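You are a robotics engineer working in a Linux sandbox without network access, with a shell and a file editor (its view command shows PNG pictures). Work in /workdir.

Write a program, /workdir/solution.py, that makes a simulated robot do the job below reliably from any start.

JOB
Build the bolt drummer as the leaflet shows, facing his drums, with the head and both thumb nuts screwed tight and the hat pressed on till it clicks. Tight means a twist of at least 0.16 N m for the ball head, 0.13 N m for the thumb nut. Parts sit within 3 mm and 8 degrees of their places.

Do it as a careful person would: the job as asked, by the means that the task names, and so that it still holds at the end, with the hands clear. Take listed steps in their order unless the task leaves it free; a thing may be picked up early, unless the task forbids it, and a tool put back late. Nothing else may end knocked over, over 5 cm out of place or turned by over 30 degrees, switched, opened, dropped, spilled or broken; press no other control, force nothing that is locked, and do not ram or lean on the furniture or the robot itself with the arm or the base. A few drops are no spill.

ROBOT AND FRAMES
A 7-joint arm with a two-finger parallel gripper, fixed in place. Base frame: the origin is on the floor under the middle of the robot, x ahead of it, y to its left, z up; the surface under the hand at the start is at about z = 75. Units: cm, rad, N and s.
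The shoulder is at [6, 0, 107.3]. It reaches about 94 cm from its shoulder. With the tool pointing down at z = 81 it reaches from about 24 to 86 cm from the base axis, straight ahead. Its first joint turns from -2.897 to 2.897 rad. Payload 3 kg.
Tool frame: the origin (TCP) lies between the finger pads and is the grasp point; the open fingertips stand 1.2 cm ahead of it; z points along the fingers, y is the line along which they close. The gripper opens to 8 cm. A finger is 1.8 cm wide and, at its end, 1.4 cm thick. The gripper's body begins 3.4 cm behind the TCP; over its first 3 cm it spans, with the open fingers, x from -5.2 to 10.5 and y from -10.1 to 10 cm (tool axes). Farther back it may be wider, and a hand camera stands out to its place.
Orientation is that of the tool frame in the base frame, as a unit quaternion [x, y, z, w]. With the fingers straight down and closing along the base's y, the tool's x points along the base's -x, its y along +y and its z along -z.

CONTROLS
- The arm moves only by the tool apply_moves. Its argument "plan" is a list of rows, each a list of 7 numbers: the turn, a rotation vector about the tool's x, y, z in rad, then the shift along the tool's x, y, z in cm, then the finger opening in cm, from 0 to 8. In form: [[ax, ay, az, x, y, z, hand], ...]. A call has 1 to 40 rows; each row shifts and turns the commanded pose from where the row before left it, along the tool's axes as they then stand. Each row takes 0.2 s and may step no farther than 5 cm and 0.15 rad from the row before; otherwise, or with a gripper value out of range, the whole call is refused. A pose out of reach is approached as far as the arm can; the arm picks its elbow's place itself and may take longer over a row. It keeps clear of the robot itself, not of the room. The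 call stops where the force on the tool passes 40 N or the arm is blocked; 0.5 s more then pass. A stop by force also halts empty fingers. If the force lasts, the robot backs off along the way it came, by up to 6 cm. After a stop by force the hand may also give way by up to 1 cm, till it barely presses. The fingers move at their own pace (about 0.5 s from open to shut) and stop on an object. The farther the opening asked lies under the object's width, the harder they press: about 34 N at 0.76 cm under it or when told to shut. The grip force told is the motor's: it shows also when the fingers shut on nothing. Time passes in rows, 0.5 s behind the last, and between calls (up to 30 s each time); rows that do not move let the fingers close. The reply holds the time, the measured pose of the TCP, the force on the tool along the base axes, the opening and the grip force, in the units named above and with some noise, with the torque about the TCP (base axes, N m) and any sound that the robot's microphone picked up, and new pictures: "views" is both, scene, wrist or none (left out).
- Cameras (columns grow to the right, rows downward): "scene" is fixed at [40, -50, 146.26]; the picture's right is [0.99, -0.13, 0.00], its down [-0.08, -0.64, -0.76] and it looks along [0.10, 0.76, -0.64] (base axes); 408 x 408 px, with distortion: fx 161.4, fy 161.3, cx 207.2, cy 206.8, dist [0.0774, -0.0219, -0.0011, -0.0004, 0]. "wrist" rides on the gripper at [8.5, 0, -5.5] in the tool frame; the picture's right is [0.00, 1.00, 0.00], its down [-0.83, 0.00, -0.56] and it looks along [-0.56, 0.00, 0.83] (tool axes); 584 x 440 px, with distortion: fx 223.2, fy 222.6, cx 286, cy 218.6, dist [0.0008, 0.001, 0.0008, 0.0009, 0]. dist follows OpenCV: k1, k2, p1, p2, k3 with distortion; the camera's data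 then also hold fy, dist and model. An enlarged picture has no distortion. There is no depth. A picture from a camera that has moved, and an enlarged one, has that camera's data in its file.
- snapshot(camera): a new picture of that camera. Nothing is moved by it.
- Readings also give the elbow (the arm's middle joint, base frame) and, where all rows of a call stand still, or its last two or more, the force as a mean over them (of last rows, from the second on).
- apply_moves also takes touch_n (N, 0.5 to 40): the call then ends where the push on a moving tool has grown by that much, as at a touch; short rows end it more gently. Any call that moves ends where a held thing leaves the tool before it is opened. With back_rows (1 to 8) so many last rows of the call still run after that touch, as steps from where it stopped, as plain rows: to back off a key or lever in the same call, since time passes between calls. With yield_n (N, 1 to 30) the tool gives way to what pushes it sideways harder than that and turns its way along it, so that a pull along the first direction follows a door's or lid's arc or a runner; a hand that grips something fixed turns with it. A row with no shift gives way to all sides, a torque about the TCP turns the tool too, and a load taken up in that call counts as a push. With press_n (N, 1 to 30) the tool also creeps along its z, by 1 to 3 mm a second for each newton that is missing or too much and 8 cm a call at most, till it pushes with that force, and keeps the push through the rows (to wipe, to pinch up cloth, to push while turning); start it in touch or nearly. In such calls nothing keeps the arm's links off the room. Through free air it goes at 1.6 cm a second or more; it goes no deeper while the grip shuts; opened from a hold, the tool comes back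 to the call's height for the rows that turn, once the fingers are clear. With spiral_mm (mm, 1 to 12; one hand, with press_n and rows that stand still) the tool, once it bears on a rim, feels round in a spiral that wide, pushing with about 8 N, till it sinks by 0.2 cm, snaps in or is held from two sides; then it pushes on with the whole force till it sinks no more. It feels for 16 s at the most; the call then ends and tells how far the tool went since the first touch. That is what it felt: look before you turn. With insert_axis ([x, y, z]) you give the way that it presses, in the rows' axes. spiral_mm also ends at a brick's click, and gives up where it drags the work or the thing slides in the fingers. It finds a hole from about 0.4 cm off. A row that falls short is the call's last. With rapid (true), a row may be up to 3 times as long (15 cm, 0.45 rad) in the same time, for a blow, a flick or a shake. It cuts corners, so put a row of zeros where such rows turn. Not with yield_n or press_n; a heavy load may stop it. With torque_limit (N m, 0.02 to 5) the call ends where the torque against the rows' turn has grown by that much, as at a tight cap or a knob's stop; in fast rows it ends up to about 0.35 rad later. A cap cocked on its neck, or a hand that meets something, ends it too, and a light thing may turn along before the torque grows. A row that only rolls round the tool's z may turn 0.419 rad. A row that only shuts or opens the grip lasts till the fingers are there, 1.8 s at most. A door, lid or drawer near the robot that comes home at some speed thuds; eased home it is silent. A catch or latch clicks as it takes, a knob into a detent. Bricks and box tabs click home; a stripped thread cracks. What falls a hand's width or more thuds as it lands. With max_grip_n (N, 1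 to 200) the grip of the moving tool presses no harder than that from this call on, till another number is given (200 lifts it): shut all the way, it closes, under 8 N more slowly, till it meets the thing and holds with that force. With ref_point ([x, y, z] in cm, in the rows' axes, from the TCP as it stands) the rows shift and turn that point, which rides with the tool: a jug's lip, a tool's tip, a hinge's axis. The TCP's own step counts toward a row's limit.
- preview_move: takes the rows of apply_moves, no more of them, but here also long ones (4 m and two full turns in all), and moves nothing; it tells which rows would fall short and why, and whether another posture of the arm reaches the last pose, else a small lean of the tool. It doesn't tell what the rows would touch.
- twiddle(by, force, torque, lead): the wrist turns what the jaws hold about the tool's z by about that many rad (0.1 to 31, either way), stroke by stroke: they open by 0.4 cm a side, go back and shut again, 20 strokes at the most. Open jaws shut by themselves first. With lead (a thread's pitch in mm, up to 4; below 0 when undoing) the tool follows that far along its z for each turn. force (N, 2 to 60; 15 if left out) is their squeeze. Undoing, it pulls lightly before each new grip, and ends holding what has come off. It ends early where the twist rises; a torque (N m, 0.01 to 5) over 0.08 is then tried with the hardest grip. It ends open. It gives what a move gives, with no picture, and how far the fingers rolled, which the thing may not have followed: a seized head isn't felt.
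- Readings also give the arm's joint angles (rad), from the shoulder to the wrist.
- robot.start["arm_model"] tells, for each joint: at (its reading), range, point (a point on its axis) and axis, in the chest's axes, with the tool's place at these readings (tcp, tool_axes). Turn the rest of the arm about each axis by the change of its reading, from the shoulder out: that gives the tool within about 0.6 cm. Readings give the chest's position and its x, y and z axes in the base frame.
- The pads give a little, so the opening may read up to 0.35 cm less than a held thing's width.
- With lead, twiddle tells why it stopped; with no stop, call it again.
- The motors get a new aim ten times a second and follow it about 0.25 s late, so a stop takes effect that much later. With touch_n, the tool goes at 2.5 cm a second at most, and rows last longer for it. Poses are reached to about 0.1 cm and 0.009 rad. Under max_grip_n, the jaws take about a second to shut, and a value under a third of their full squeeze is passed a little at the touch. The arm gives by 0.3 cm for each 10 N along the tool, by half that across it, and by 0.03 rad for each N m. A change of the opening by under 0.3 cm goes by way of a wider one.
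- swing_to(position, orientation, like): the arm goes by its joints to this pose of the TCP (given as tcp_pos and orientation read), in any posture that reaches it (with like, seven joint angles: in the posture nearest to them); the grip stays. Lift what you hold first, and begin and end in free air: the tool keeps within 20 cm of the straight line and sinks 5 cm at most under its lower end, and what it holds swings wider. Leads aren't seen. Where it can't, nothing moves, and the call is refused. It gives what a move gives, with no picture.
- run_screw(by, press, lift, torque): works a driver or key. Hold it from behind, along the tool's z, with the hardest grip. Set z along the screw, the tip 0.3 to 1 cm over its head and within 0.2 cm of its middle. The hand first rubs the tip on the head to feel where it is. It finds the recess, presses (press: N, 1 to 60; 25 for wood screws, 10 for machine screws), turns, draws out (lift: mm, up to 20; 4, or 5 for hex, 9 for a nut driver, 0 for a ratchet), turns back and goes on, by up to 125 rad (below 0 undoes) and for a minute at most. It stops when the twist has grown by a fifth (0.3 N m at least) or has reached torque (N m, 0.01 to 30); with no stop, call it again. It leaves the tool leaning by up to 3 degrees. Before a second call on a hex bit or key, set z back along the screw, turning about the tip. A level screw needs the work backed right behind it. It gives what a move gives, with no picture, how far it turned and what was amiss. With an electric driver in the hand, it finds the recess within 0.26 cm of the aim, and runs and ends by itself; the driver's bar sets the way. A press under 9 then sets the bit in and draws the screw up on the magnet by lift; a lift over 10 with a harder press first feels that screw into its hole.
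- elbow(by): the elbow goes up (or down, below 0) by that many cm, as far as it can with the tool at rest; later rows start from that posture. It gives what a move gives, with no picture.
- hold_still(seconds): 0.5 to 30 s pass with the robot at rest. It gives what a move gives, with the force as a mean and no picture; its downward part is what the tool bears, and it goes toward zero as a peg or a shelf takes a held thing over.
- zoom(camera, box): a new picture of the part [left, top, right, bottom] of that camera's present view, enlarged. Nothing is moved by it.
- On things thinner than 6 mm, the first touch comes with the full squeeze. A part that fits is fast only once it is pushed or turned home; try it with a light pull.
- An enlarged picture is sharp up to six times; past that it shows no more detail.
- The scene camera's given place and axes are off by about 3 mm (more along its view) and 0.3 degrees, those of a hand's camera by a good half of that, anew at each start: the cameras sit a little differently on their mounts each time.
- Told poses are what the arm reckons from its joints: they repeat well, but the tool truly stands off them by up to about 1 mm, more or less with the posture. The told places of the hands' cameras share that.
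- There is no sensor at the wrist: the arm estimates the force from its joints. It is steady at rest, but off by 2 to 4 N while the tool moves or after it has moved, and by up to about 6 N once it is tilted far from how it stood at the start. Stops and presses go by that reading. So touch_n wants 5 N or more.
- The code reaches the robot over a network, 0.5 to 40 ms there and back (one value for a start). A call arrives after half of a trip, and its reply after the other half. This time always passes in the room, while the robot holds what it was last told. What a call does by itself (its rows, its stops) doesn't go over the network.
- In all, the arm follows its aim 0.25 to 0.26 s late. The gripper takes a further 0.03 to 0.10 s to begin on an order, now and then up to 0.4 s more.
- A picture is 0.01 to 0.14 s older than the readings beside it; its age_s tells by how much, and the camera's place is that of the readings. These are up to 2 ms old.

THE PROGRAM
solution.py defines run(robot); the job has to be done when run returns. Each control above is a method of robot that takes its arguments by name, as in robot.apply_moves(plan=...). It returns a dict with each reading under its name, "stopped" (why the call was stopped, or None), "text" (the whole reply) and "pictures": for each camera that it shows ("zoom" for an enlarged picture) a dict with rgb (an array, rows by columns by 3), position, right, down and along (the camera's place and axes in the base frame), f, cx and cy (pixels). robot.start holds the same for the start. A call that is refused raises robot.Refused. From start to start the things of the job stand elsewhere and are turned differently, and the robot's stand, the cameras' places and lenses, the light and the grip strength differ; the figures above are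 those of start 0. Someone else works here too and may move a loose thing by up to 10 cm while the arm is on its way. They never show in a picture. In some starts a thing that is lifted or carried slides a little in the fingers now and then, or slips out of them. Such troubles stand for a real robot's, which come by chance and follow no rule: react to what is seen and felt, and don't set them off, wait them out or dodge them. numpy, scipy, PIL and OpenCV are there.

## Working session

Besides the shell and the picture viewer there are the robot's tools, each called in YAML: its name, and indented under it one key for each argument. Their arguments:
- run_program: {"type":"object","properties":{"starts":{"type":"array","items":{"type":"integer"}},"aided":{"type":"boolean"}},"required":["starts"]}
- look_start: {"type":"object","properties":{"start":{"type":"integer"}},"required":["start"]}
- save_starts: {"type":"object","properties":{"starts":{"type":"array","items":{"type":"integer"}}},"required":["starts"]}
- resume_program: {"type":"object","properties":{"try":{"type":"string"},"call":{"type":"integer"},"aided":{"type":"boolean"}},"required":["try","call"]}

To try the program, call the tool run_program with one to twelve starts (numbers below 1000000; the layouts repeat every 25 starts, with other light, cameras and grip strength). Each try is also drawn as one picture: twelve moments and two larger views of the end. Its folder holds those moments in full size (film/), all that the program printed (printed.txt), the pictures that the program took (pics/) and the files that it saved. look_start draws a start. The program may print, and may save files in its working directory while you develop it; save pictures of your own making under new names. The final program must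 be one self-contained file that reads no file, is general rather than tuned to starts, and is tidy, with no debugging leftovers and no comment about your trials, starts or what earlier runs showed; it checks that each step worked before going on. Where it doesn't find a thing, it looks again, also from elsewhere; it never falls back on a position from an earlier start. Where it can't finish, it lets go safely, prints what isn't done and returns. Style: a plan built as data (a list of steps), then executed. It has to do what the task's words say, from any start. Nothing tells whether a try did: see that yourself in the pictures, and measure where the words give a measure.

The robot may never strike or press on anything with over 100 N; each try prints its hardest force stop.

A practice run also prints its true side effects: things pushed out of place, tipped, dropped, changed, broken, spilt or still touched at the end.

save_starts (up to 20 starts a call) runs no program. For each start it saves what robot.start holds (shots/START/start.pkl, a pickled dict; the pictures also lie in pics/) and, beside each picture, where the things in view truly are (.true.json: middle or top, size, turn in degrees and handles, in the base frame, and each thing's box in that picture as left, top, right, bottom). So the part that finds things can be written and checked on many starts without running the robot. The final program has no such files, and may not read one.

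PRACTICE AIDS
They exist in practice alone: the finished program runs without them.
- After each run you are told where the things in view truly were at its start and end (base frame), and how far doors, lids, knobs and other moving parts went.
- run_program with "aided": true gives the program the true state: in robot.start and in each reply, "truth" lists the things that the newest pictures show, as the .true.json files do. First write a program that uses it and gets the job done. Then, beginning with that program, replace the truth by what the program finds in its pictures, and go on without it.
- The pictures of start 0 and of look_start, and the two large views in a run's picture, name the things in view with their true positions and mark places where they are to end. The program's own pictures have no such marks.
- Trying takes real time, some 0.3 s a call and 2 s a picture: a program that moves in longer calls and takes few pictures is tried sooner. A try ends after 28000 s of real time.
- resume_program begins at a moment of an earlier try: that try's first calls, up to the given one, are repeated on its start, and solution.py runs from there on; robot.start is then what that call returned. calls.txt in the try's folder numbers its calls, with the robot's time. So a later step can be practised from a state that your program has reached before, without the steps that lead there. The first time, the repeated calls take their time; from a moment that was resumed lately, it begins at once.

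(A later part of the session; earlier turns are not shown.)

View /workdir/runs/029_start1/film.png

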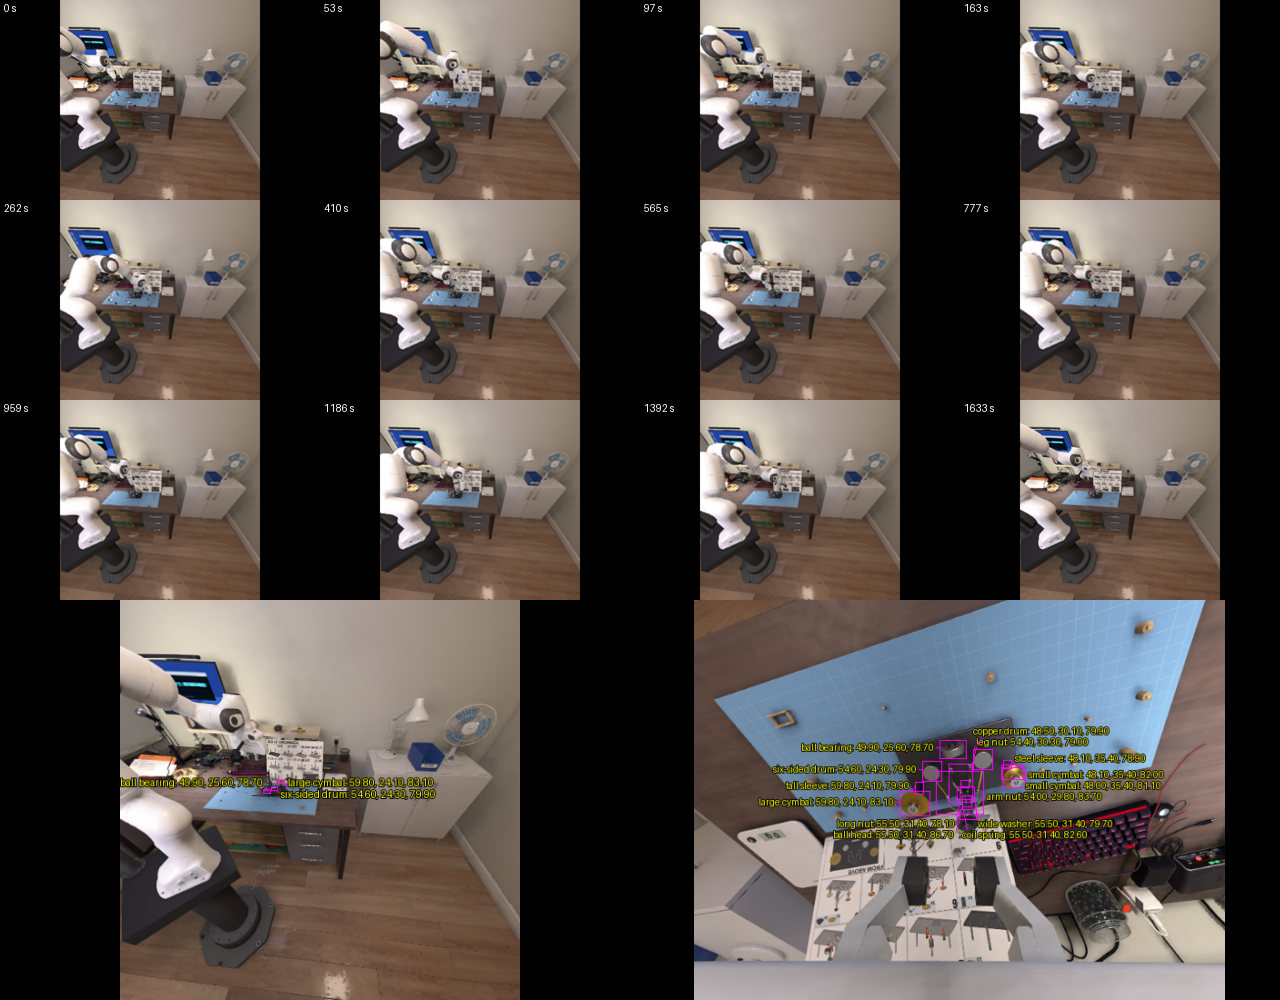

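```bash
cd /workdir; grep '#' runs/029_start1/log.txt | cut -c1-170 | head -230
```

```text
   # ===== brass sleeve call 16 real 41 clock 13.7
   # survey (-47, 35) (-21.7, 21.5) ['brass sleeve', 'brass sleeve', 'long nut', 'ball bearing', 'wide washer', 'six-sided drum', 'copper drum', 'leg nut', 'tall sleeve',
   #    arm nut [26.63 -5.26 76.23] z[-0.16 -0.7   0.7 ] yaw 167.9 0.61 41.7
   #    large cymbal [-26.95  -7.44  76.57] z[-0. -0.  1.] yaw 0.0 0.72 31.5
   #    tall sleeve [-21.51   2.5   75.61] z[-0. -0.  1.] yaw -0.0 0.86 22.2
   #    six-sided drum [-16.77 -12.63  75.59] z[-0. -0.  1.] yaw 46.1 0.67 26.0
   #    small cymbal [27.44 10.06 76.71] z[0. 0. 1.] yaw -0.0 0.69 23.8
   #    small cymbal [-29.01   0.94  76.72] z[0. 0. 1.] yaw 0.0 0.69 23.5
   #    leg nut [-15.57  16.02  75.87] z[-0.05  0.68  0.73] yaw 3.7 0.50 31.8
   #    copper drum [ -1.21 -10.34  75.55] z[-0. -0.  1.] yaw 0.0 0.69 20.0
   #    brass sleeve [ -7.63 -17.92  75.  ] z[ 0. -0.  1.] yaw -0.0 0.77 16.9
   #    hat [  6.41 -14.24  75.58] z[ 0. -0.  1.] yaw 0.0 0.57 22.3
   #    long nut [-27.78  17.48  75.04] z[ 0. -0.  1.] yaw 42.1 0.60 21.2
   #    wide washer [14.95 10.05 76.83] z[-0. -0.  1.] yaw 0.0 0.70 17.9
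   #    brass sleeve [ 25.04 -18.03  74.99] z[-0. -0.  1.] yaw 0.0 0.70 17.3
   #    thumb nut [-17.31 -17.52  75.  ] z[-0.  0.  1.] yaw 0.0 0.64 17.5
   #    coil spring [21.26  5.88 75.59] z[-0. -0.  1.] yaw 0.0 0.69 15.9
   #    ball bearing [ -0.46 -19.5   76.96] z[0.91 0.41 0.  ] yaw 25.1 0.50 21.4
   #    thumb nut [ 23.57 -13.39  75.62] z[-0.05 -0.03  1.  ] yaw 0.0 0.54 13.9
   #    steel sleeve [20.48 -3.43 75.62] z[-0. -0.  1.] yaw -0.0 0.50 13.1
   #    felt washer [-7.51 -7.02 76.4 ] z[0. 0. 1.] yaw 0.0 0.66 9.5
   #    ball head [-8.92 18.15 75.08] z[-0.02  0.04  1.  ] yaw 0.0 0.34 5.2
   # missing [] 169
   # plan brass sleeve cost 1.2 w 1.2 lean 22 direct t 0.1
   # inspect brass sleeve [ -7.63 -17.92  75.  ] z[ 0. -0.  1.] yaw -0.0
   # inspect sup 0.54 proof 6.0 d [-0.  0. -0.] rot [-0. -0. -0.] at [ -7.68 -17.87  75.06] z[-0.  0.  1.] yaw -0.0
   # seen [ -7.68 -17.87  75.06] z[-0.  0.  1.] yaw -0.0 sup 0.53 proof 9.7
   # seating lean 22 h 0.34 [-4.17  3.07 78.8 ]
   # measure_hold sup 0.72 proof 5.0 d [-0.01  0.1  -0.04] rot [-0.1 -0.1 -0.1] at [-4.19  3.12 81.76] z[-0.  0.  1.] yaw -44.8
   # measure_hold sup 0.40 proof 1.5 d [-0.04  0.05  0.  ] rot [-0.2  0.5  0.5] at [-3.46  3.53 81.08] z[-0.12 -0.08  0.99] yaw -44.3
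   # measure_post sup 0.46 proof 20.7 d [-0.05  0.07  0.12] rot [ 0.  0. -0.] at [-0.06  0.09  0.12] z[ 0. -0.  1.] yaw -0.0
   # measure_post sup 0.46 proof 21.1 d [0.01 0.01 0.12] rot [ 0.  0. -0.] at [-0.06  0.1   0.12] z[ 0. -0.  1.] yaw -0.0
   # seating lean 22 h 0.16 [-4.16  2.96 78.83]
   # gauge sup 0.71 proof 6.4 d [-0.   -0.02  0.03] rot [-0.  -0.2 -0. ] at [-4.2   2.98 76.63] z[-0.  0.  1.] yaw -45.0
   # gauge sup 0.71 proof 6.4 d [-0.   -0.02 -0.01] rot [-0.  -0.2 -0. ] at [-4.2   2.98 76.64] z[-0.  0.  1.] yaw -45.0
   # GAUGE brass sleeve 0.03 [ -0.1  -0.2 -45. ]
   # ===== brass sleeve call 86 real 278 clock 142.3
   # plan brass sleeve cost 0.2 w 1.2 lean 7 direct t 0.1
   # inspect brass sleeve [ 25.04 -18.03  74.99] z[-0. -0.  1.] yaw 0.0
   # inspect sup 0.68 proof 8.3 d [-0.  0. -0.] rot [-0. -0. -0.] at [ 25.04 -18.07  75.1 ] z[-0. -0.  1.] yaw -0.0
   # seen [ 25.04 -18.07  75.1 ] z[-0. -0.  1.] yaw 0.0 sup 0.55 proof 10.4
   # seating lean 7 h 0 [ 4.19  3.07 78.75]
   # measure_hold sup 0.77 proof 5.6 d [-0.07  0.03 -0.08] rot [-0.1  0.  -0.1] at [ 4.1   3.04 81.78] z[0. 0. 1.] yaw 29.9
   # measure_hold sup 0.34 proof 1.7 d [-0.07 -0.06  0.07] rot [0.3 0.6 0.3] at [ 4.17  3.24 81.48] z[0.03 0.07 1.  ] yaw 30.2
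   # measure_post sup 0.58 proof 17.5 d [-0.02 -0.03  0.  ] rot [0.  0.  0.1] at [-0.03 -0.02  0.  ] z[ 0. -0.  1.] yaw 0.1
   # measure_post sup 0.58 proof 17.5 d [-0.02 -0.03  0.  ] rot [0.  0.  0.1] at [-0.03 -0.02  0.  ] z[ 0. -0.  1.] yaw 0.1
   # seating lean 7 h 0 [ 4.26  3.04 78.82]
   # gauge sup 0.59 proof 5.8 d [0.03 0.01 0.07] rot [-0.  0.  0.] at [ 4.23  3.01 76.67] z[0. 0. 1.] yaw 30.0
   # gauge sup 0.59 proof 5.7 d [ 0.03 -0.   -0.02] rot [ 0. -0. -0.] at [ 4.23  3.   76.69] z[-0. -0.  1.] yaw 30.0
   # GAUGE brass sleeve 0.07 [-0.  0. 30.]
   # ===== long nut call 108 real 338 clock 175.0
   # plan long nut cost 1.3 w 1.7 lean 0 direct t 0.3
   # inspect long nut [-27.78  17.48  75.04] z[ 0. -0.  1.] yaw 42.1
   # inspect sup 0.68 proof 11.0 d [ 0. -0. -0.] rot [ 0. -0.  0.] at [-27.76  17.42  74.99] z[ 0. -0.  1.] yaw 41.9
   # seen [-27.76  17.42  74.99] z[ 0. -0.  1.] yaw 41.9 sup 0.71 proof 19.9
   # seating lean 0 h 3.87 [ 0.08  8.83 79.65]
   # measure_hold sup 0.70 proof 8.2 d [ 0.05 -0.07  0.17] rot [-0.3 -0.  -0.8] at [-0.03  8.74 88.38] z[-0. -0.  1.] yaw 119.3
   # measure_hold sup 0.29 proof 1.6 d [ 0.04 -0.05  0.02] rot [ 0.4  0.7 -0.4] at [-1.11  8.12 87.75] z[0.06 0.05 1.  ] yaw 119.8
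   # measure_post sup 0.51 proof 37.9 d [ 0.03 -0.07 -0.03] rot [0.1 0.1 0. ] at [-0.1   0.05 -0.04] z[ 0. -0.  1.] yaw 0.0
   # measure_post sup 0.51 proof 37.9 d [-0.03 -0.01 -0.03] rot [0.1 0.1 0. ] at [-0.1   0.05 -0.04] z[ 0. -0.  1.] yaw 0.0
   # seating lean 1 h 4.03 [ 0.03  8.9  79.49]
   # gauge sup 0.54 proof 6.6 d [-0.02  0.03  0.04] rot [-0.1  0.5  1.2] at [-0.01  8.82 76.64] z[-0.01  0.01  1.  ] yaw 121.2
   # gauge sup 0.54 proof 6.8 d [-0.01  0.03  0.01] rot [-0.   0.5 -4. ] at [-0.01  8.82 76.67] z[-0.    0.01  1.  ] yaw 121.7
   # GAUGE long nut 0.04 [ -0.6   0.1 121.2]
   # ===== ball bearing call 133 real 409 clock 212.1
   # plan ball bearing cost 1.1 w 4.0 lean 17 direct t 0.2
   # inspect ball bearing [ -0.46 -19.5   76.96] z[0.91 0.41 0.  ] yaw 25.1
   # inspect sup 0.68 proof 24.5 d [ 0. -0.  0.] rot [-0. -0. -0.] at [ -0.44 -19.45  77.02] z[0.91 0.41 0.  ] yaw 26.7
   # seen [ -0.44 -19.45  77.02] z[0.91 0.41 0.  ] yaw 26.8 sup 0.60 proof 27.9
   # seating lean 8 h 0 [-0.02  0.82 79.5 ]
   # measure_hold sup 0.79 proof 29.2 d [-0.08  0.04  0.  ] rot [0.  0.1 1.2] at [-0.04  0.14 81.01] z[-0.  1. -0.] yaw -179.0
   # measure_hold sup 0.79 proof 29.1 d [-0.08 -0.26  0.31] rot [-1.  -3.7  1.4] at [-0.04  0.15 81.  ] z[-0.    1.   -0.01] yaw -178.7
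   # measure_post sup 0.51 proof 24.6 d [-0.04  0.07  0.03] rot [-0.  0.  0.] at [-0.05  0.05  0.03] z[0. 0. 1.] yaw 0.0
   # measure_post sup 0.52 proof 24.6 d [0.02 0.01 0.04] rot [-0.  -0.   0.1] at [-0.    0.06  0.04] z[-0.  0.  1.] yaw 0.1
   # seating lean 8 h 0 [ 0.04  0.78 79.5 ]
   # gauge sup 0.07 proof -5.2 d [-0.01 -0.   -0.12] rot [0.4 0.7 0. ] at [-0.01  1.3  78.61] z[ 0.    1.   -0.01] yaw -177.3
   # gauge sup 0.04 proof -6.7 d [-0.    0.    0.01] rot [ 0.2 -0.4 -0. ] at [-0.01  1.3  79.74] z[0.01 1.   0.01] yaw 178.5
   # GAUGE ball bearing None [ 109.6 -142.8    0. ]
   # ===== wide washer call 156 real 463 clock 247.4
   # plan wide washer cost 0.5 w 3.0 lean 0 direct t 0.9
   # inspect wide washer [14.95 10.05 76.83] z[-0. -0.  1.] yaw 0.0
   # inspect sup 0.73 proof 9.2 d [ 0. -0.  0.] rot [ 0. -0.  0.] at [15.04 10.09 76.77] z[-0. -0.  1.] yaw 0.0
   # seen [15.04 10.09 76.77] z[-0. -0.  1.] yaw 0.0 sup 0.54 proof 9.0
   # seating lean 0 h 3.61 [ 0.02  8.8  79.91]
   # measure_hold sup 0.54 proof 4.5 d [-0.02  0.01  0.06] rot [ 0.3 -0.2 -0. ] at [-0.06  8.8  88.28] z[-0.01 -0.    1.  ] yaw -45.2
   # measure_hold sup 0.53 proof 4.2 d [-0.1  -0.01  0.05] rot [ 0.3 -0.3  0. ] at [-0.04  8.8  88.27] z[-0.01 -0.    1.  ] yaw -45.2
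   # measure_post sup 0.50 proof 20.3 d [ 0.02  0.03 -0.01] rot [-0.  -0.1 -0. ] at [ 0.1  -0.04 -0.01] z[-0.  0.  1.] yaw -0.0
   # measure_post sup 0.50 proof 20.3 d [ 0.02  0.03 -0.01] rot [-0.  -0.1 -0. ] at [ 0.1  -0.04 -0.01] z[-0.  0.  1.] yaw -0.0
   # seating lean 0 h 3.67 [ 0.04  8.79 79.85]
   # gauge sup 0.60 proof 6.5 d [ 0.   -0.02 -0.01] rot [0.  0.2 0. ] at [ 0.    8.78 79.59] z[ 0. -0.  1.] yaw -45.0
   # gauge sup 0.60 proof 6.5 d [ 0.01 -0.02 -0.01] rot [0.  0.2 0. ] at [ 0.    8.78 79.59] z[ 0. -0.  1.] yaw -45.0
   # GAUGE wide washer -0.01 [  0.1   0.1 -45. ]
   # ===== six-sided drum call 184 real 522 clock 284.0
   # plan six-sided drum cost 1.3 w 2.7 lean 15 direct t 0.1
   # inspect six-sided drum [-16.77 -12.63  75.59] z[-0. -0.  1.] yaw 46.1
   # inspect sup 0.70 proof 12.6 d [0. 0. 0.] rot [ 0.  0. -0.] at [-16.79 -12.7   75.67] z[-0. -0.  1.] yaw 45.4
   # seen [-16.79 -12.7   75.67] z[-0. -0.  1.] yaw 45.4 sup 0.69 proof 21.3
   # seating lean 15 h 0 [ 4.19  2.93 80.78]
   # measure_hold sup 0.60 proof 7.0 d [-0.07  0.03 -0.05] rot [ 0.2  0.8 -0. ] at [ 4.11  3.   81.7 ] z[0.01 0.01 1.  ] yaw 60.0
   # measure_hold sup 0.60 proof 7.1 d [-0.07 -0.04  0.06] rot [0.2 0.7 0. ] at [ 4.11  3.   81.69] z[0.01 0.01 1.  ] yaw 60.0
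   # measure_post sup 0.54 proof 2.9 d [-0.02 -0.02 -0.02] rot [-0. -0.  0.] at [-0.02 -0.04 -0.02] z[-0.  0.  1.] yaw 0.0
   # measure_post sup 0.54 proof 2.9 d [-0.02  0.04 -0.02] rot [-0. -0.  0.] at [-0.02 -0.04 -0.02] z[-0.  0.  1.] yaw 0.0
   # seating lean 14 h 0 [ 4.25  2.89 80.84]
   # gauge sup 0.61 proof 10.9 d [0.09 0.02 0.04] rot [ 0.1 -0.  -0. ] at [ 4.28  3.02 79.14] z[ 0. -0.  1.] yaw 60.0
   # gauge sup 0.16 proof -0.7 d [ 0.02 -0.    0.04] rot [0.5 0.3 1.9] at [ 4.21  3.   78.95] z[ 0.01 -0.    1.  ] yaw 44.7
   # GAUGE six-sided drum 0.04 [ 0.1  0.  60. ]
   # ===== copper drum call 206 real 592 clock 315.2
   # plan copper drum cost 0.6 w 2.78 lean 15 direct t 0.1
   # inspect copper drum [ -1.21 -10.34  75.55] z[-0. -0.  1.] yaw 0.0
   # inspect sup 0.69 proof 9.3 d [-0.  0.  0.] rot [-0. -0. -0.] at [ -1.17 -10.4   75.59] z[0. 0. 1.] yaw 0.0
   # seen [ -1.17 -10.4   75.59] z[0. 0. 1.] yaw 0.0 sup 0.61 proof 11.6
   # seating lean 15 h 0 [-4.26  3.26 81.07]
   # measure_hold sup 0.50 proof 4.6 d [-0.12 -0.05  0.07] rot [-0.6  1.2 -0.6] at [-4.25  2.9  81.87] z[0.02 0.01 1.  ] yaw 14.4
   # measure_hold sup 0.37 proof 0.9 d [-0.05 -0.04 -0.08] rot [-1.7  0.3  0.1] at [-4.17  3.21 81.34] z[0.   0.03 1.  ] yaw 15.1
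   # measure_post sup 0.50 proof 5.2 d [-0.01 -0.03  0.02] rot [-0. -0.  0.] at [ 0.01 -0.04  0.03] z[-0.  0.  1.] yaw 0.0
   # measure_post sup 0.50 proof 5.2 d [-0.01  0.03  0.02] rot [-0. -0.  0.] at [ 0.01 -0.04  0.03] z[-0.  0.  1.] yaw 0.0
   # seating lean 14 h 0 [-4.16  3.3  81.01]
   # gauge sup 0.72 proof 10.9 d [-0.03  0.01  0.01] rot [-0.1 -0.6  0. ] at [-4.22  3.01 79.11] z[-0.01 -0.    1.  ] yaw 15.0
   # gauge sup 0.72 proof 10.9 d [-0.03  0.01 -0.02] rot [-0.1 -0.6  0. ] at [-4.22  3.01 79.12] z[-0.01 -0.    1.  ] yaw 15.0
   # GAUGE copper drum 0.01 [ 0.  -0.6 15. ]
   # ===== leg nut call 229 real 660 clock 345.7
   # plan leg nut cost 2.8 w 1.9 lean 21 direct t 0.0
   # inspect leg nut [-15.57  16.02  75.87] z[-0.05  0.68  0.73] yaw 3.7
   # inspect sup 0.47 proof 15.5 d [-0. -0. -0.] rot [-0. -0. -0.] at [-15.53  16.03  75.81] z[-0.05  0.68  0.73] yaw 3.8
   # seen [-15.53  16.03  75.81] z[-0.05  0.68  0.73] yaw 3.8 sup 0.49 proof 31.0
   # RECOVER Setback("it lies in the fingers so that it can't be put there")
   # survey (3.6799133407083993, 29.6799133407084) [-10.58  15.42] ['leg nut']
   #    arm nut [26.63 -5.26 76.23] z[-0.16 -0.7   0.7 ] yaw 167.9 0.61 41.7
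   #    large cymbal [-26.95  -7.44  76.57] z[-0. -0.  1.] yaw 0.0 0.72 31.5
   #    tall sleeve [-21.51   2.5   75.61] z[-0. -0.  1.] yaw -0.0 0.86 22.2
   #    small cymbal [27.44 10.06 76.71] z[0. 0. 1.] yaw -0.0 0.69 23.8
   #    small cymbal [-29.01   0.94  76.72] z[0. 0. 1.] yaw 0.0 0.69 23.5
   #    hat [  6.41 -14.24  75.58] z[ 0. -0.  1.] yaw 0.0 0.57 22.3
   #    thumb nut [-17.31 -17.52  75.  ] z[-0.  0.  1.] yaw 0.0 0.64 17.5
   #    coil spring [21.26  5.88 75.59] z[-0. -0.  1.] yaw 0.0 0.69 15.9
   #    thumb nut [ 23.57 -13.39  75.62] z[-0.05 -0.03  1.  ] yaw 0.0 0.54 13.9
   #    steel sleeve [20.48 -3.43 75.62] z[-0. -0.  1.] yaw -0.0 0.50 13.1
   #    felt washer [-7.51 -7.02 76.4 ] z[0. 0. 1.] yaw 0.0 0.66 9.5
   #    ball head [-8.92 18.15 75.08] z[-0.02  0.04  1.  ] yaw 0.0 0.34 5.2
   #    leg nut [16.06  2.57 76.31] z[ 0.55 -0.22  0.81] yaw -111.0 0.60 36.9
   # missing [] 13
   # plan leg nut cost 2.2 w 1.9 lean 29 direct t 0.1
   # inspect leg nut [16.06  2.57 76.31] z[ 0.55 -0.22  0.81] yaw -111.0
   # inspect sup 0.44 proof 12.9 d [-0. -0.  0.] rot [-0.  0.  0.] at [16.09  2.66 76.29] z[ 0.54 -0.23  0.81] yaw -111.1
   # seen [16.09  2.66 76.29] z[ 0.54 -0.23  0.81] yaw -111.1 sup 0.43 proof 25.8
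   # seating lean 8 h 2.16 [-0.08  8.71 81.37]
   # measure_hold sup 0.61 proof 19.3 d [-0.08 -0.01 -0.  ] rot [-0.5 -1.5  0.1] at [-0.06  8.8  88.17] z[-0.02  0.01  1.  ] yaw 1.0
   # measure_hold sup 0.61 proof 19.3 d [-0.07 -0.12  0.08] rot [-0.5 -1.5  0.1] at [-0.06  8.81 88.17] z[-0.02  0.01  1.  ] yaw 1.0
   # measure_post sup 0.50 proof 15.1 d [-0.02 -0.01 -0.01] rot [ 0. -0.  0.] at [-0.01  0.   -0.02] z[-0. -0.  1.] yaw 0.0
   # measure_post sup 0.50 proof 15.1 d [-0.02 -0.01 -0.01] rot [ 0. -0.  0.] at [-0.01  0.   -0.02] z[-0. -0.  1.] yaw 0.0
   # seating lean 8 h 2.14 [ 0.06  8.7  81.38]
   # gauge sup 0.40 proof 8.1 d [-0.02  0.01 -0.04] rot [ 0.4  0.3 -1. ] at [ 0.01  8.8  79.83] z[ 0.   -0.01  1.  ] yaw 0.1
   # gauge sup 0.40 proof 8.1 d [-0.02  0.01 -0.03] rot [ 0.5  0.3 -0.9] at [ 0.01  8.8  79.83] z[ 0.   -0.01  1.  ] yaw 0.1
   # GAUGE leg nut -0.02 [ 0.4  0.3 -1. ]
   # ===== tall sleeve call 270 real 822 clock 421.0
   # plan tall sleeve cost 0.1 w 1.2 lean 7 direct t 0.0
   # inspect tall sleeve [-21.51   2.5   75.61] z[-0. -0.  1.] yaw -0.0
   # inspect sup 0.87 proof 11.7 d [ 0. -0.  0.] rot [0. 0. 0.] at [-21.47   2.47  75.67] z[-0.  0.  1.] yaw 0.0
   # seen [-21.47   2.47  75.67] z[-0.  0.  1.] yaw 0.0 sup 0.79 proof 16.2
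   # seating lean 8 h 0 [ 8.21  6.56 82.89]
   # measure_hold sup 0.77 proof 6.8 d [ 0.03  0.04 -0.01] rot [-0.1  0.  -0. ] at [ 8.2   6.63 86.07] z[0.01 0.   1.  ] yaw -0.0
   # measure_hold sup 0.76 proof 6.4 d [-0.04 -0.08  0.05] rot [-0.4  0.2 -0. ] at [ 8.21  6.65 86.01] z[0.01 0.01 1.  ] yaw -0.0
   # measure_post sup 0.62 proof 30.1 d [0.02 0.02 0.06] rot [-0. -0.  0.] at [ 0.04 -0.    0.06] z[-0.  0.  1.] yaw 0.0
   # measure_post sup 0.62 proof 29.8 d [-0.04 -0.03  0.05] rot [-0. -0.  0.] at [ 0.03 -0.01  0.05] z[-0.  0.  1.] yaw 0.0
   # seating lean 7 h 0 [ 8.18  6.52 82.9 ]
   # gauge sup 0.47 proof 6.0 d [-0.01  0.01 -0.02] rot [-0.1 -0.1 -0. ] at [ 8.21  6.6  76.58] z[-0.  0.  1.] yaw -0.0
   # gauge sup 0.47 proof 6.0 d [-0.    0.01  0.01] rot [-0.2 -0.1 -0. ] at [ 8.21  6.6  76.55] z[-0.  0.  1.] yaw -0.0
   # GAUGE tall sleeve -0.02 [-0.1 -0.1 -0. ]
   # ===== steel sleeve call 299 real 904 clock 463.2
   # plan steel sleeve cost 0.1 w 1.2 lean 7 direct t 0.1
   # inspect steel sleeve [20.48 -3.43 75.62] z[-0. -0.  1.] yaw -0.0
   # inspect sup 0.64 proof 8.8 d [ 0. -0.  0.] rot [0. 0. 0.] at [20.54 -3.43 75.62] z[-0.  0.  1.] yaw -0.0
   # seen [20.54 -3.43 75.62] z[-0.  0.  1.] yaw -0.0 sup 0.52 proof 8.9
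   # seating lean 8 h 0 [-8.12  6.63 80.89]
   # measure_hold sup 0.70 proof 6.4 d [-0.    0.03  0.01] rot [ 0.4  0.2 -0. ] at [-8.26  6.64 85.05] z[ 0. -0.  1.] yaw 14.8
   # measure_hold sup 0.68 proof 6.2 d [-0.13 -0.04  0.09] rot [0.3 0.4 0. ] at [-8.23  6.66 85.01] z[0.01 0.   1.  ] yaw 14.9
   # measure_post sup 0.52 proof 15.8 d [ 0.04  0.02 -0.04] rot [-0. -0.  0.] at [ 0.11 -0.02 -0.03] z[-0.  0.  1.] yaw 0.0
   # measure_post sup 0.52 proof 15.7 d [-0.02  0.02 -0.04] rot [-0. -0.  0.] at [ 0.11 -0.01 -0.03] z[-0.  0.  1.] yaw 0.0
   # seating lean 8 h 0 [-8.13  6.61 80.88]
   # gauge sup 0.42 proof 4.5 d [ 0.02 -0.02  0.04] rot [0.1 0.1 0. ] at [-8.2   6.58 76.64] z[ 0. -0.  1.] yaw 15.0
   # gauge sup 0.42 proof 4.5 d [ 0.01 -0.03  0.01] rot [ 0.1  0.  -0. ] at [-8.2   6.58 76.66] z[ 0. -0.  1.] yaw 15.0
   # GAUGE steel sleeve 0.04 [ 0.   0.1 15. ]
   # ===== coil spring call 324 real 978 clock 499.6
   # plan coil spring cost 0.0 w 1.37 lean 0 direct t 0.1
   # inspect coil spring [21.26  5.88 75.59] z[-0. -0.  1.] yaw 0.0
   # inspect sup 0.51 proof 5.5 d [ 0. -0.  0.] rot [0. 0. 0.] at [21.3   5.79 75.63] z[0. 0. 1.] yaw 0.0
   # seen [21.3   5.79 75.63] z[0. 0. 1.] yaw 0.0 sup 0.54 proof 11.2
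   # seating lean 0 h 0 [ 0.01  8.71 83.74]
   # measure_hold sup 0.30 proof 1.8 d [ 0.06 -0.09  0.01] rot [-1.5 -1.7 -0.1] at [ 0.11  8.67 88.24] z[-0.04  0.01  1.  ] yaw 30.3
   # measure_hold sup 0.23 proof 0.6 d [-0.01 -0.03  0.06] rot [-0.   0.4  0.3] at [-1.    7.76 87.72] z[0.1  0.11 0.99] yaw 30.5
   # measure_post sup 0.52 proof 33.6 d [ 0.03 -0.06  0.01] rot [0.1 0.1 0. ] at [-0.13  0.06  0.  ] z[ 0. -0.  1.] yaw 0.0
   # measure_post sup 0.52 proof 33.8 d [0.03 0.   0.01] rot [0.1 0.1 0. ] at [-0.13  0.06  0.  ] z[ 0. -0.  1.] yaw 0.0
   # seating lean 3 h 0 [-0.    8.78 83.73]
   # gauge sup 0.42 proof 1.4 d [-0.03  0.02  0.03] rot [0.5 0.  0. ] at [-0.03  8.83 81.08] z[ 0.   -0.01  1.  ] yaw 30.0
   # gauge sup 0.44 proof 1.2 d [-0.02  0.02 -0.01] rot [ 0.6  0.3 -0. ] at [-0.03  8.83 81.15] z[ 0.01 -0.01  1.  ] yaw 30.0
   # GAUGE coil spring 0.03 [ 0.5  0.1 30. ]
   # ===== small cymbal call 347 real 1053 clock 538.1
   # plan small cymbal cost 0.1 w 3.4 lean 7 direct t 0.1
   # inspect small cymbal [27.44 10.06 76.71] z[0. 0. 1.] yaw -0.0
   # inspect sup 0.65 proof 10.2 d [0. 0. 0.] rot [-0. -0. -0.] at [27.44 10.06 76.71] z[-0.  0.  1.] yaw 0.0
   # seen [27.44 10.06 76.71] z[-0.  0.  1.] yaw 0.0 sup 0.65 proof 21.0
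   # seating lean 8 h 0 [-8.13  6.73 81.44]
   # measure_hold sup 0.57 proof 4.8 d [-0.02 -0.07  0.05] rot [-0.   0.3  0.1] at [-8.25  6.54 84.9 ] z[-0.01 -0.    1.  ] yaw 119.9
   # measure_hold sup 0.56 proof 4.4 d [0.12 0.07 0.09] rot [-3.7 -0.7  0.3] at [-8.28  6.52 84.88] z[-0.  0.  1.] yaw 120.0
   # measure_post sup 0.51 proof 25.1 d [-0.02 -0.03 -0.04] rot [ 0.1  0.1 -0. ] at [-0.18  0.07 -0.06] z[ 0. -0.  1.] yaw -0.0
   # measure_post sup 0.51 proof 25.1 d [-0.02 -0.03 -0.04] rot [ 0.1  0.1 -0. ] at [-0.18  0.07 -0.06] z[ 0. -0.  1.] yaw -0.0
   # seating lean 8 h 0 [-8.11  6.79 81.39]
   # gauge sup 0.66 proof 10.1 d [-0.01  0.01  0.02] rot [-0.4  0.1  0. ] at [-8.22  6.61 80.92] z[-0.01 -0.    1.  ] yaw 120.0
   # gauge sup 0.66 proof 10.0 d [-0.01  0.01 -0.03] rot [-0.4  0.1  0. ] at [-8.22  6.61 80.92] z[-0.01 -0.    1.  ] yaw 120.0
   # GAUGE small cymbal 0.02 [ -0.4  -0.3 120. ]
   # ===== arm nut call 369 real 1120 clock 572.8
   # plan arm nut cost 0.7 w 5.55 lean 7 DETOUR [16.16  2.7  76.22] z[ 0.63 -0.36  0.69] yaw -120.0 t 0.3
   # inspect arm nut [26.63 -5.26 76.23] z[-0.16 -0.7   0.7 ] yaw 167.9
   # inspect sup 0.52 proof 18.3 d [ 0. -0.  0.] rot [ 0. -0.  0.] at [26.64 -5.19 76.22] z[-0.14 -0.69  0.71] yaw 167.8
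   # seen [26.64 -5.19 76.22] z[-0.14 -0.69  0.71] yaw 167.8 sup 0.57 proof 40.7
   # seating lean 6 h 0 [14.81  3.46 77.25]
   # measure_hold sup 0.54 proof 14.9 d [-0.01 -0.07  0.04] rot [0.6 1.2 0.6] at [16.21  2.61 77.85] z[ 0.61 -0.38  0.7 ] yaw -120.7
   # measure_hold sup 0.54 proof 14.9 d [-0.01 -0.07  0.04] rot [0.6 1.2 0.6] at [16.21  2.61 77.85] z[ 0.61 -0.38  0.7 ] yaw -120.7
   # seating lean 6 h 0 [14.8   3.53 77.2 ]
   # plan arm nut cost 2.7 w 5.55 lean 39 direct t 0.0
   # inspect arm nut [16.12  2.69 76.26] z[ 0.63 -0.36  0.69] yaw -119.9
   # inspect sup 0.54 proof 17.5 d [0. 0. 0.] rot [-0.  0. -0.] at [16.11  2.74 76.22] z[ 0.61 -0.35  0.71] yaw -119.2
   # seen [16.11  2.74 76.22] z[ 0.61 -0.35  0.71] yaw -119.2 sup 0.53 proof 34.5
   # plan arm nut cost 2.6 w 5.55 lean 37 direct t 0.0
   # seating lean 8 h 0 [ 0.01  6.89 84.03]
   # measure_hold sup 0.52 proof 15.4 d [-0.1  -0.08  0.07] rot [-1.   0.4  0.6] at [-0.1   8.7  88.27] z[0.01 0.02 1.  ] yaw 2.6
   # measure_hold sup 0.42 proof 11.3 d [-0.08 -0.31  0.06] rot [2.7 0.5 0.9] at [-0.11  8.87 88.22] z[0.01 0.02 1.  ] yaw 2.9
   # measure_post sup 0.46 proof 15.8 d [-0.06  0.04 -0.02] rot [ 0. -0.  0.] at [-0.01  0.05 -0.02] z[-0. -0.  1.] yaw 0.0
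   # measure_post sup 0.46 proof 15.7 d [ 0.    0.04 -0.02] rot [ 0. -0.  0.] at [-0.01  0.05 -0.02] z[-0. -0.  1.] yaw 0.0
   # seating lean 9 h 0 [ 0.12  6.97 83.97]
```

```bash
cd /workdir && grep '#' runs/029_start1/log.txt | cut -c1-150 | tail -n +231 | grep -v 'inspect sup\|seating\|measure_post' | head -120
```

```text
   # gauge sup 0.52 proof 17.8 d [0.02 0.02 0.  ] rot [ 1.2  0.3 -0.2] at [ 0.03  8.81 84.13] z[ 0.01 -0.02  1.  ] yaw 1.8
   # gauge sup 0.53 proof 17.8 d [ 0.    0.01 -0.03] rot [ 0.5  0.1 -0.8] at [ 0.04  8.8  84.13] z[ 0.   -0.01  1.  ] yaw 1.2
   # GAUGE arm nut 0.05 [ 1.2  0.3 -0.2]
   # ===== large cymbal call 409 real 1235 clock 643.0
   # plan large cymbal cost 0.6 w 4.8 lean 15 direct t 0.1
   # inspect large cymbal [-26.95  -7.44  76.57] z[-0. -0.  1.] yaw 0.0
   # seen [-26.96  -7.54  76.7 ] z[ 0. -0.  1.] yaw -0.0 sup 0.67 proof 25.7
   # measure_hold sup 0.61 proof 9.7 d [-0.03 -0.04 -0.03] rot [-0.1  0.2 -0.2] at [ 8.19  6.57 85.8 ] z[-0. -0.  1.] yaw -0.0
   # measure_hold sup 0.61 proof 9.7 d [-0.01 -0.12  0.19] rot [-3.8 -0.8 -0.2] at [ 8.19  6.58 85.79] z[-0.   -0.01  1.  ] yaw 0.0
   # gauge sup 0.68 proof 14.1 d [ 0.01  0.03 -0.01] rot [ 0.1 -0.1  0. ] at [ 8.22  6.63 82.89] z[-0. -0.  1.] yaw 0.0
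   # gauge sup 0.68 proof 13.9 d [ 0.01  0.03 -0.07] rot [ 0.  -0.1  0. ] at [ 8.22  6.63 82.89] z[-0. -0.  1.] yaw 0.0
   # GAUGE large cymbal -0.01 [ 0.1 -0.1  0. ]
   # ===== felt washer call 434 real 1292 clock 678.2
   # plan felt washer cost 0.6 w 1.4 lean 15 direct t 0.1
   # inspect felt washer [-7.51 -7.02 76.4 ] z[0. 0. 1.] yaw 0.0
   # seen [-7.47 -7.05 76.59] z[-0.02 -0.03  1.  ] yaw 0.0 sup 0.43 proof 4.8
   # measure_hold sup 0.22 proof 0.0 d [ 0.02 -0.03 -0.04] rot [-1.7 -0.1  0. ] at [-8.24  6.58 85.07] z[-0.02  0.03  1.  ] yaw 30.0
   # measure_hold sup 0.09 proof -0.7 d [-0.   -0.    0.01] rot [-0.3 -0.1 -0.1] at [-8.18  6.47 85.66] z[ 0.29 -0.5   0.81] yaw 29.8
   # gauge sup 0.60 proof 2.8 d [0.02 0.06 0.07] rot [-0.5  0.   0. ] at [-8.19  6.65 81.42] z[-0.    0.01  1.  ] yaw 30.0
   # gauge sup 0.63 proof 3.6 d [ 0.03  0.04 -0.01] rot [ 1.3 -0.2 -0. ] at [-8.19  6.65 81.52] z[ 0.01 -0.02  1.  ] yaw 30.0
   # GAUGE felt washer 0.17 [ 1.3  0.2 30. ]
   # ===== ball head call 457 real 1361 clock 710.9
   # plan ball head cost 1.1 w 2.5 lean 6 direct t 5.1
   # inspect ball head [-8.92 18.15 75.08] z[-0.02  0.04  1.  ] yaw 0.0
   # seen [-8.86 18.34 74.9 ] z[-0.02  0.02  1.  ] yaw 0.0 sup 0.30 proof 4.1
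   # measure_hold sup 0.48 proof 4.0 d [ 0.01 -0.06  0.08] rot [ 2.7 -0.2  0.5] at [-0.1   8.7  88.35] z[ 0.05 -0.    1.  ] yaw 90.5
   # measure_hold sup 0.48 proof 4.0 d [ 0.08 -0.1   0.06] rot [2.4 0.  0.5] at [-0.1   8.7  88.34] z[0.04 0.   1.  ] yaw 90.5
   # gauge sup 0.11 proof -1.3 d [0.   0.   0.22] rot [ 0.6 -0.2 -0. ] at [-0.01  8.81 85.42] z[ 0.01 -0.    1.  ] yaw 90.0
   # gauge sup 0.48 proof 5.7 d [-0.01  0.02  0.  ] rot [-0.6  0.2  0. ] at [ 0.    8.82 85.67] z[-0.01  0.    1.  ] yaw 90.0
   # GAUGE ball head 0.47 [-0.6 -0.3 90. ]
   # sector 2.95
   # gauge sup 0.42 proof 4.8 d [-0.04  0.01 -0.02] rot [-0.5 -0.2  0.1] at [-0.02  8.81 85.18] z[-0.02  0.    1.  ] yaw 90.1
   # gauge sup 0.42 proof 4.7 d [-0.04  0.01 -0.08] rot [-0.4 -0.2  0.1] at [-0.02  8.81 85.18] z[-0.02  0.    1.  ] yaw 90.1
   # GAUGE ball head -0.02 [-0.8 -0.8 90.1]
   # ===== small cymbal call 542 real 1795 clock 879.6
   # plan small cymbal cost 0.2 w 3.4 lean 8 direct t 0.0
   # inspect small cymbal [-29.01   0.94  76.72] z[0. 0. 1.] yaw 0.0
   # seen [-28.81   0.76  76.72] z[-0.  0.  1.] yaw 0.0 sup 0.56 proof 15.7
   # measure_hold sup 0.54 proof 6.0 d [-0.05  0.03 -0.01] rot [-0.1  0.8 -0. ] at [-8.14  6.62 84.77] z[ 0.01 -0.01  1.  ] yaw -60.0
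   # measure_hold sup 0.53 proof 5.7 d [-0.16 -0.08  0.18] rot [-3.6 -0.1  0.1] at [-8.11  6.65 84.73] z[ 0.   -0.01  1.  ] yaw -59.8
   # gauge sup 0.76 proof 12.0 d [-0.02 -0.01 -0.  ] rot [ 0.7 -0.1 -0. ] at [-8.23  6.59 81.83] z[-0.01 -0.01  1.  ] yaw -60.0
   # gauge sup 0.76 proof 11.7 d [-0.02 -0.01  0.06] rot [ 0.7 -0.  -0. ] at [-8.23  6.59 81.82] z[-0.01 -0.01  1.  ] yaw -60.0
   # GAUGE small cymbal -0.0 [  0.6  -0.4 -60. ]
   # ===== hat call 564 real 1874 clock 912.1
   # plan hat cost 1.4 w 1.61 lean 15 direct t 0.1
   # inspect hat [  6.41 -14.24  75.58] z[ 0. -0.  1.] yaw 0.0
   # seen [  6.65 -14.26  75.63] z[-0. -0.  1.] yaw 0.0 sup 0.61 proof 22.0
   # measure_hold sup 0.54 proof 5.1 d [-0.03  0.   -0.04] rot [-0.1  0.1  0.2] at [-0.    8.83 89.8 ] z[-0.  0.  1.] yaw 0.1
   # measure_hold sup 0.54 proof 5.0 d [ 0.04  0.12 -0.12] rot [ 3.1 -1.8  0.2] at [-0.01  8.82 89.81] z[0.   0.01 1.  ] yaw 0.1
   # gauge sup 0.60 proof 12.2 d [-0.02  0.02 -0.01] rot [ 0.1 -0.1  0. ] at [-0.02  8.82 87.71] z[-0. -0.  1.] yaw 0.0
   # gauge sup 0.60 proof 12.2 d [-0.02  0.02  0.01] rot [ 0.1 -0.1  0. ] at [-0.02  8.82 87.71] z[-0. -0.  1.] yaw 0.0
   # GAUGE hat -0.01 [ 0.1 -0.1  0. ]
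   # ===== thumb nut call 586 real 1939 clock 941.7
   # plan thumb nut cost 1.5 w 1.78 lean 0 direct t 0.1
   # inspect thumb nut [-17.31 -17.52  75.  ] z[-0.  0.  1.] yaw 0.0
   # seen [-17.22 -17.62  75.12] z[0. 0. 1.] yaw 0.0 sup 0.35 proof 5.5
   # measure_hold sup 0.42 proof 3.5 d [ 0.01  0.02 -0.08] rot [-0.  0. -0.] at [-8.2   6.65 84.97] z[0.   0.01 1.  ] yaw -60.3
   # measure_hold sup 0.34 proof 1.2 d [-0.02 -0.03  0.01] rot [ 2.3 -0.4 -0.1] at [-7.77  6.86 84.66] z[-0.04 -0.01  1.  ] yaw -60.4
   # gauge sup 0.12 proof -0.9 d [-0.01 -0.01 -0.03] rot [ 0.2  0.1 -0. ] at [-8.21  6.59 82.24] z[-0. -0.  1.] yaw -60.0
   # gauge sup 0.41 proof 4.4 d [-0.01 -0.02  0.02] rot [-0.1 -0.2 -0. ] at [-8.22  6.58 82.94] z[-0.  0.  1.] yaw -60.0
   # GAUGE thumb nut 0.67 [ -0.2  -0.1 -60. ]
   # sector 1.5
   # gauge sup 0.31 proof 2.4 d [-0.01 -0.04 -0.03] rot [0.9 0.8 0.1] at [-8.22  6.57 82.24] z[-0.01 -0.02  1.  ] yaw -59.9
   # gauge sup 0.32 proof 2.5 d [-0.01 -0.04  0.03] rot [0.9 0.8 0.1] at [-8.21  6.57 82.23] z[-0.01 -0.02  1.  ] yaw -59.9
   # GAUGE thumb nut -0.03 [  1.    0.1 -59.9]
   # ===== thumb nut call 671 real 2735 clock 1155.8
   # plan thumb nut cost 0.8 w 1.78 lean 12 direct t 0.4
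   # inspect thumb nut [ 23.57 -13.39  75.62] z[-0.05 -0.03  1.  ] yaw 0.0
   # seen [ 23.73 -13.47  75.69] z[-0.  0.  1.] yaw 0.0 sup 0.37 proof 6.2
   # measure_hold sup 0.41 proof 3.2 d [-0.02  0.12 -0.04] rot [ 0.7 -0.4 -0.4] at [ 8.28  6.69 86.03] z[-0.01 -0.01  1.  ] yaw -0.5
   # measure_hold sup 0.35 proof 2.2 d [-0.08  0.06  0.02] rot [-0.6  4.  -0. ] at [ 8.54  6.83 85.75] z[-0.05 -0.06  1.  ] yaw -0.1
   # gauge sup 0.36 proof 3.5 d [-0.05  0.06  0.44] rot [-0.6 -2.1  0. ] at [ 8.18  6.65 83.81] z[-0.04  0.01  1.  ] yaw 0.0
   # gauge sup 0.38 proof 3.8 d [-0.07  0.05  0.09] rot [-0.6 -2.  -0.2] at [ 8.16  6.64 83.85] z[-0.04  0.01  1.  ] yaw -0.2
   # GAUGE thumb nut 0.44 [-0.6 -2.1  0. ]
   # sector 2.25
   # RECOVER Setback('it is not yet tight')
   # gauge sup 0.41 proof 4.2 d [ 0.02 -0.05  0.04] rot [0.8 1.4 0.2] at [ 8.21  6.55 83.41] z[-0.01 -0.    1.  ] yaw 0.3
   # gauge sup 0.41 proof 4.2 d [ 0.02 -0.05  0.06] rot [0.8 1.4 0.2] at [ 8.21  6.55 83.41] z[-0.01 -0.    1.  ] yaw 0.3
   # GAUGE thumb nut 0.04 [ 0.2 -0.7  0.3]
   # sector 2.25
   # RECOVER Setback('it is not yet tight')
   # gauge sup 0.40 proof 4.1 d [ 0.01 -0.06 -0.03] rot [1.  1.  0.2] at [ 8.21  6.54 83.34] z[ 0.01 -0.02  1.  ] yaw 0.5
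   # gauge sup 0.40 proof 4.2 d [ 0.01 -0.06  0.04] rot [0.9 1.  0.3] at [ 8.21  6.55 83.33] z[ 0.01 -0.02  1.  ] yaw 0.5
   # GAUGE thumb nut -0.03 [1.1 0.4 0.5]
   # sector 2.25
   # RECOVER Setback('it is not yet tight')
   # gauge sup 0.42 proof 4.5 d [ 0.01 -0.04 -0.06] rot [0.1 0.4 0.1] at [ 8.22  6.56 83.31] z[ 0.01 -0.02  1.  ] yaw 0.6
   # gauge sup 0.42 proof 4.5 d [ 0.01 -0.04  0.01] rot [0.1 0.4 0.1] at [ 8.22  6.56 83.31] z[ 0.01 -0.02  1.  ] yaw 0.6
   # GAUGE thumb nut -0.06 [1.2 0.7 0.6]
   # sector 2.25
   # RECOVER Setback('it is not yet tight')
   # gauge sup 0.38 proof 3.9 d [ 0.02  0.   -0.09] rot [-0.1  0.4  0.2] at [ 8.23  6.6  83.28] z[ 0.02 -0.02  1.  ] yaw 0.8
   # gauge sup 0.38 proof 3.9 d [0.01 0.   0.04] rot [-0.1  0.4  0.1] at [ 8.22  6.6  83.28] z[ 0.02 -0.02  1.  ] yaw 0.8
   # GAUGE thumb nut -0.09 [1.1 1.1 0.8]
   # sector 2.25
   # gauge sup 0.38 proof 4.0 d [ 0.02  0.01 -0.07] rot [-0.7 -0.2  0.1] at [ 8.24  6.6  83.3 ] z[ 0.02 -0.01  1.  ] yaw 0.9
   # gauge sup 0.38 proof 3.9 d [0.02 0.01 0.  ] rot [-0.7 -0.2  0.1] at [ 8.23  6.6  83.3 ] z[ 0.02 -0.01  1.  ] yaw 0.9
   # GAUGE thumb nut -0.07 [0.4 0.9 0.9]
   # RECOVER None
```

```bash
cd /workdir && ls runs/029_start1 | grep -v pkl; head -5 runs/029_start1/calls.txt; ls -la --time-style=full-iso runs/029_start1/pics | awk '{print $7,$9}' | sed -n '4,20p'; ps aux --sort=-%cpu | head -5; nproc
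```

```text
calls.txt
film
film.png
log.txt
pics
printed.txt
solution.py
1 0.0 s snapshot
2 2.3 s apply_moves
3 4.8 s apply_moves
4 5.8 s swing_to
5 7.6 s apply_moves
00:00:00.000000000 000_scene.json
00:00:00.000000000 000_scene.png
00:00:00.000000000 000_wrist.json
00:00:00.000000000 000_wrist.png
00:00:00.000000000 001_wrist.json
00:00:00.000000000 001_wrist.png
00:00:00.000000000 007_zoom.json
00:00:00.000000000 007_zoom.png
00:00:00.000000000 008_zoom.json
00:00:00.000000000 008_zoom.png
00:00:00.000000000 010_zoom.json
00:00:00.000000000 010_zoom.png
00:00:00.000000000 011_zoom.json
00:00:00.000000000 011_zoom.png
00:00:00.000000000 014_zoom.json
00:00:00.000000000 014_zoom.png
00:00:00.000000000 016_zoom.json
USER       PID %CPU %MEM    VSZ   RSS TTY      STAT START   TIME COMMAND
root         1  0.2  0.3  65592 13296 ?        S<Ll 09:48   1:21 /process_api --firecracker-init --addr 0.0.0.0:2024 --max-ws-buffer-size 32768 --block-local-connections --log-vsock-port 5002 --control-vsock-port 5001 --listen-vsock-port 2024 --tcp-readiness-only --auth-required
root      3220  0.2  0.0      0     0 ?        I    14:03   0:42 [kdamond.0]
root      5409  0.0  0.0      0     0 ?        I    19:20   0:00 [kworker/1:1-virtio_vsock]
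2
```

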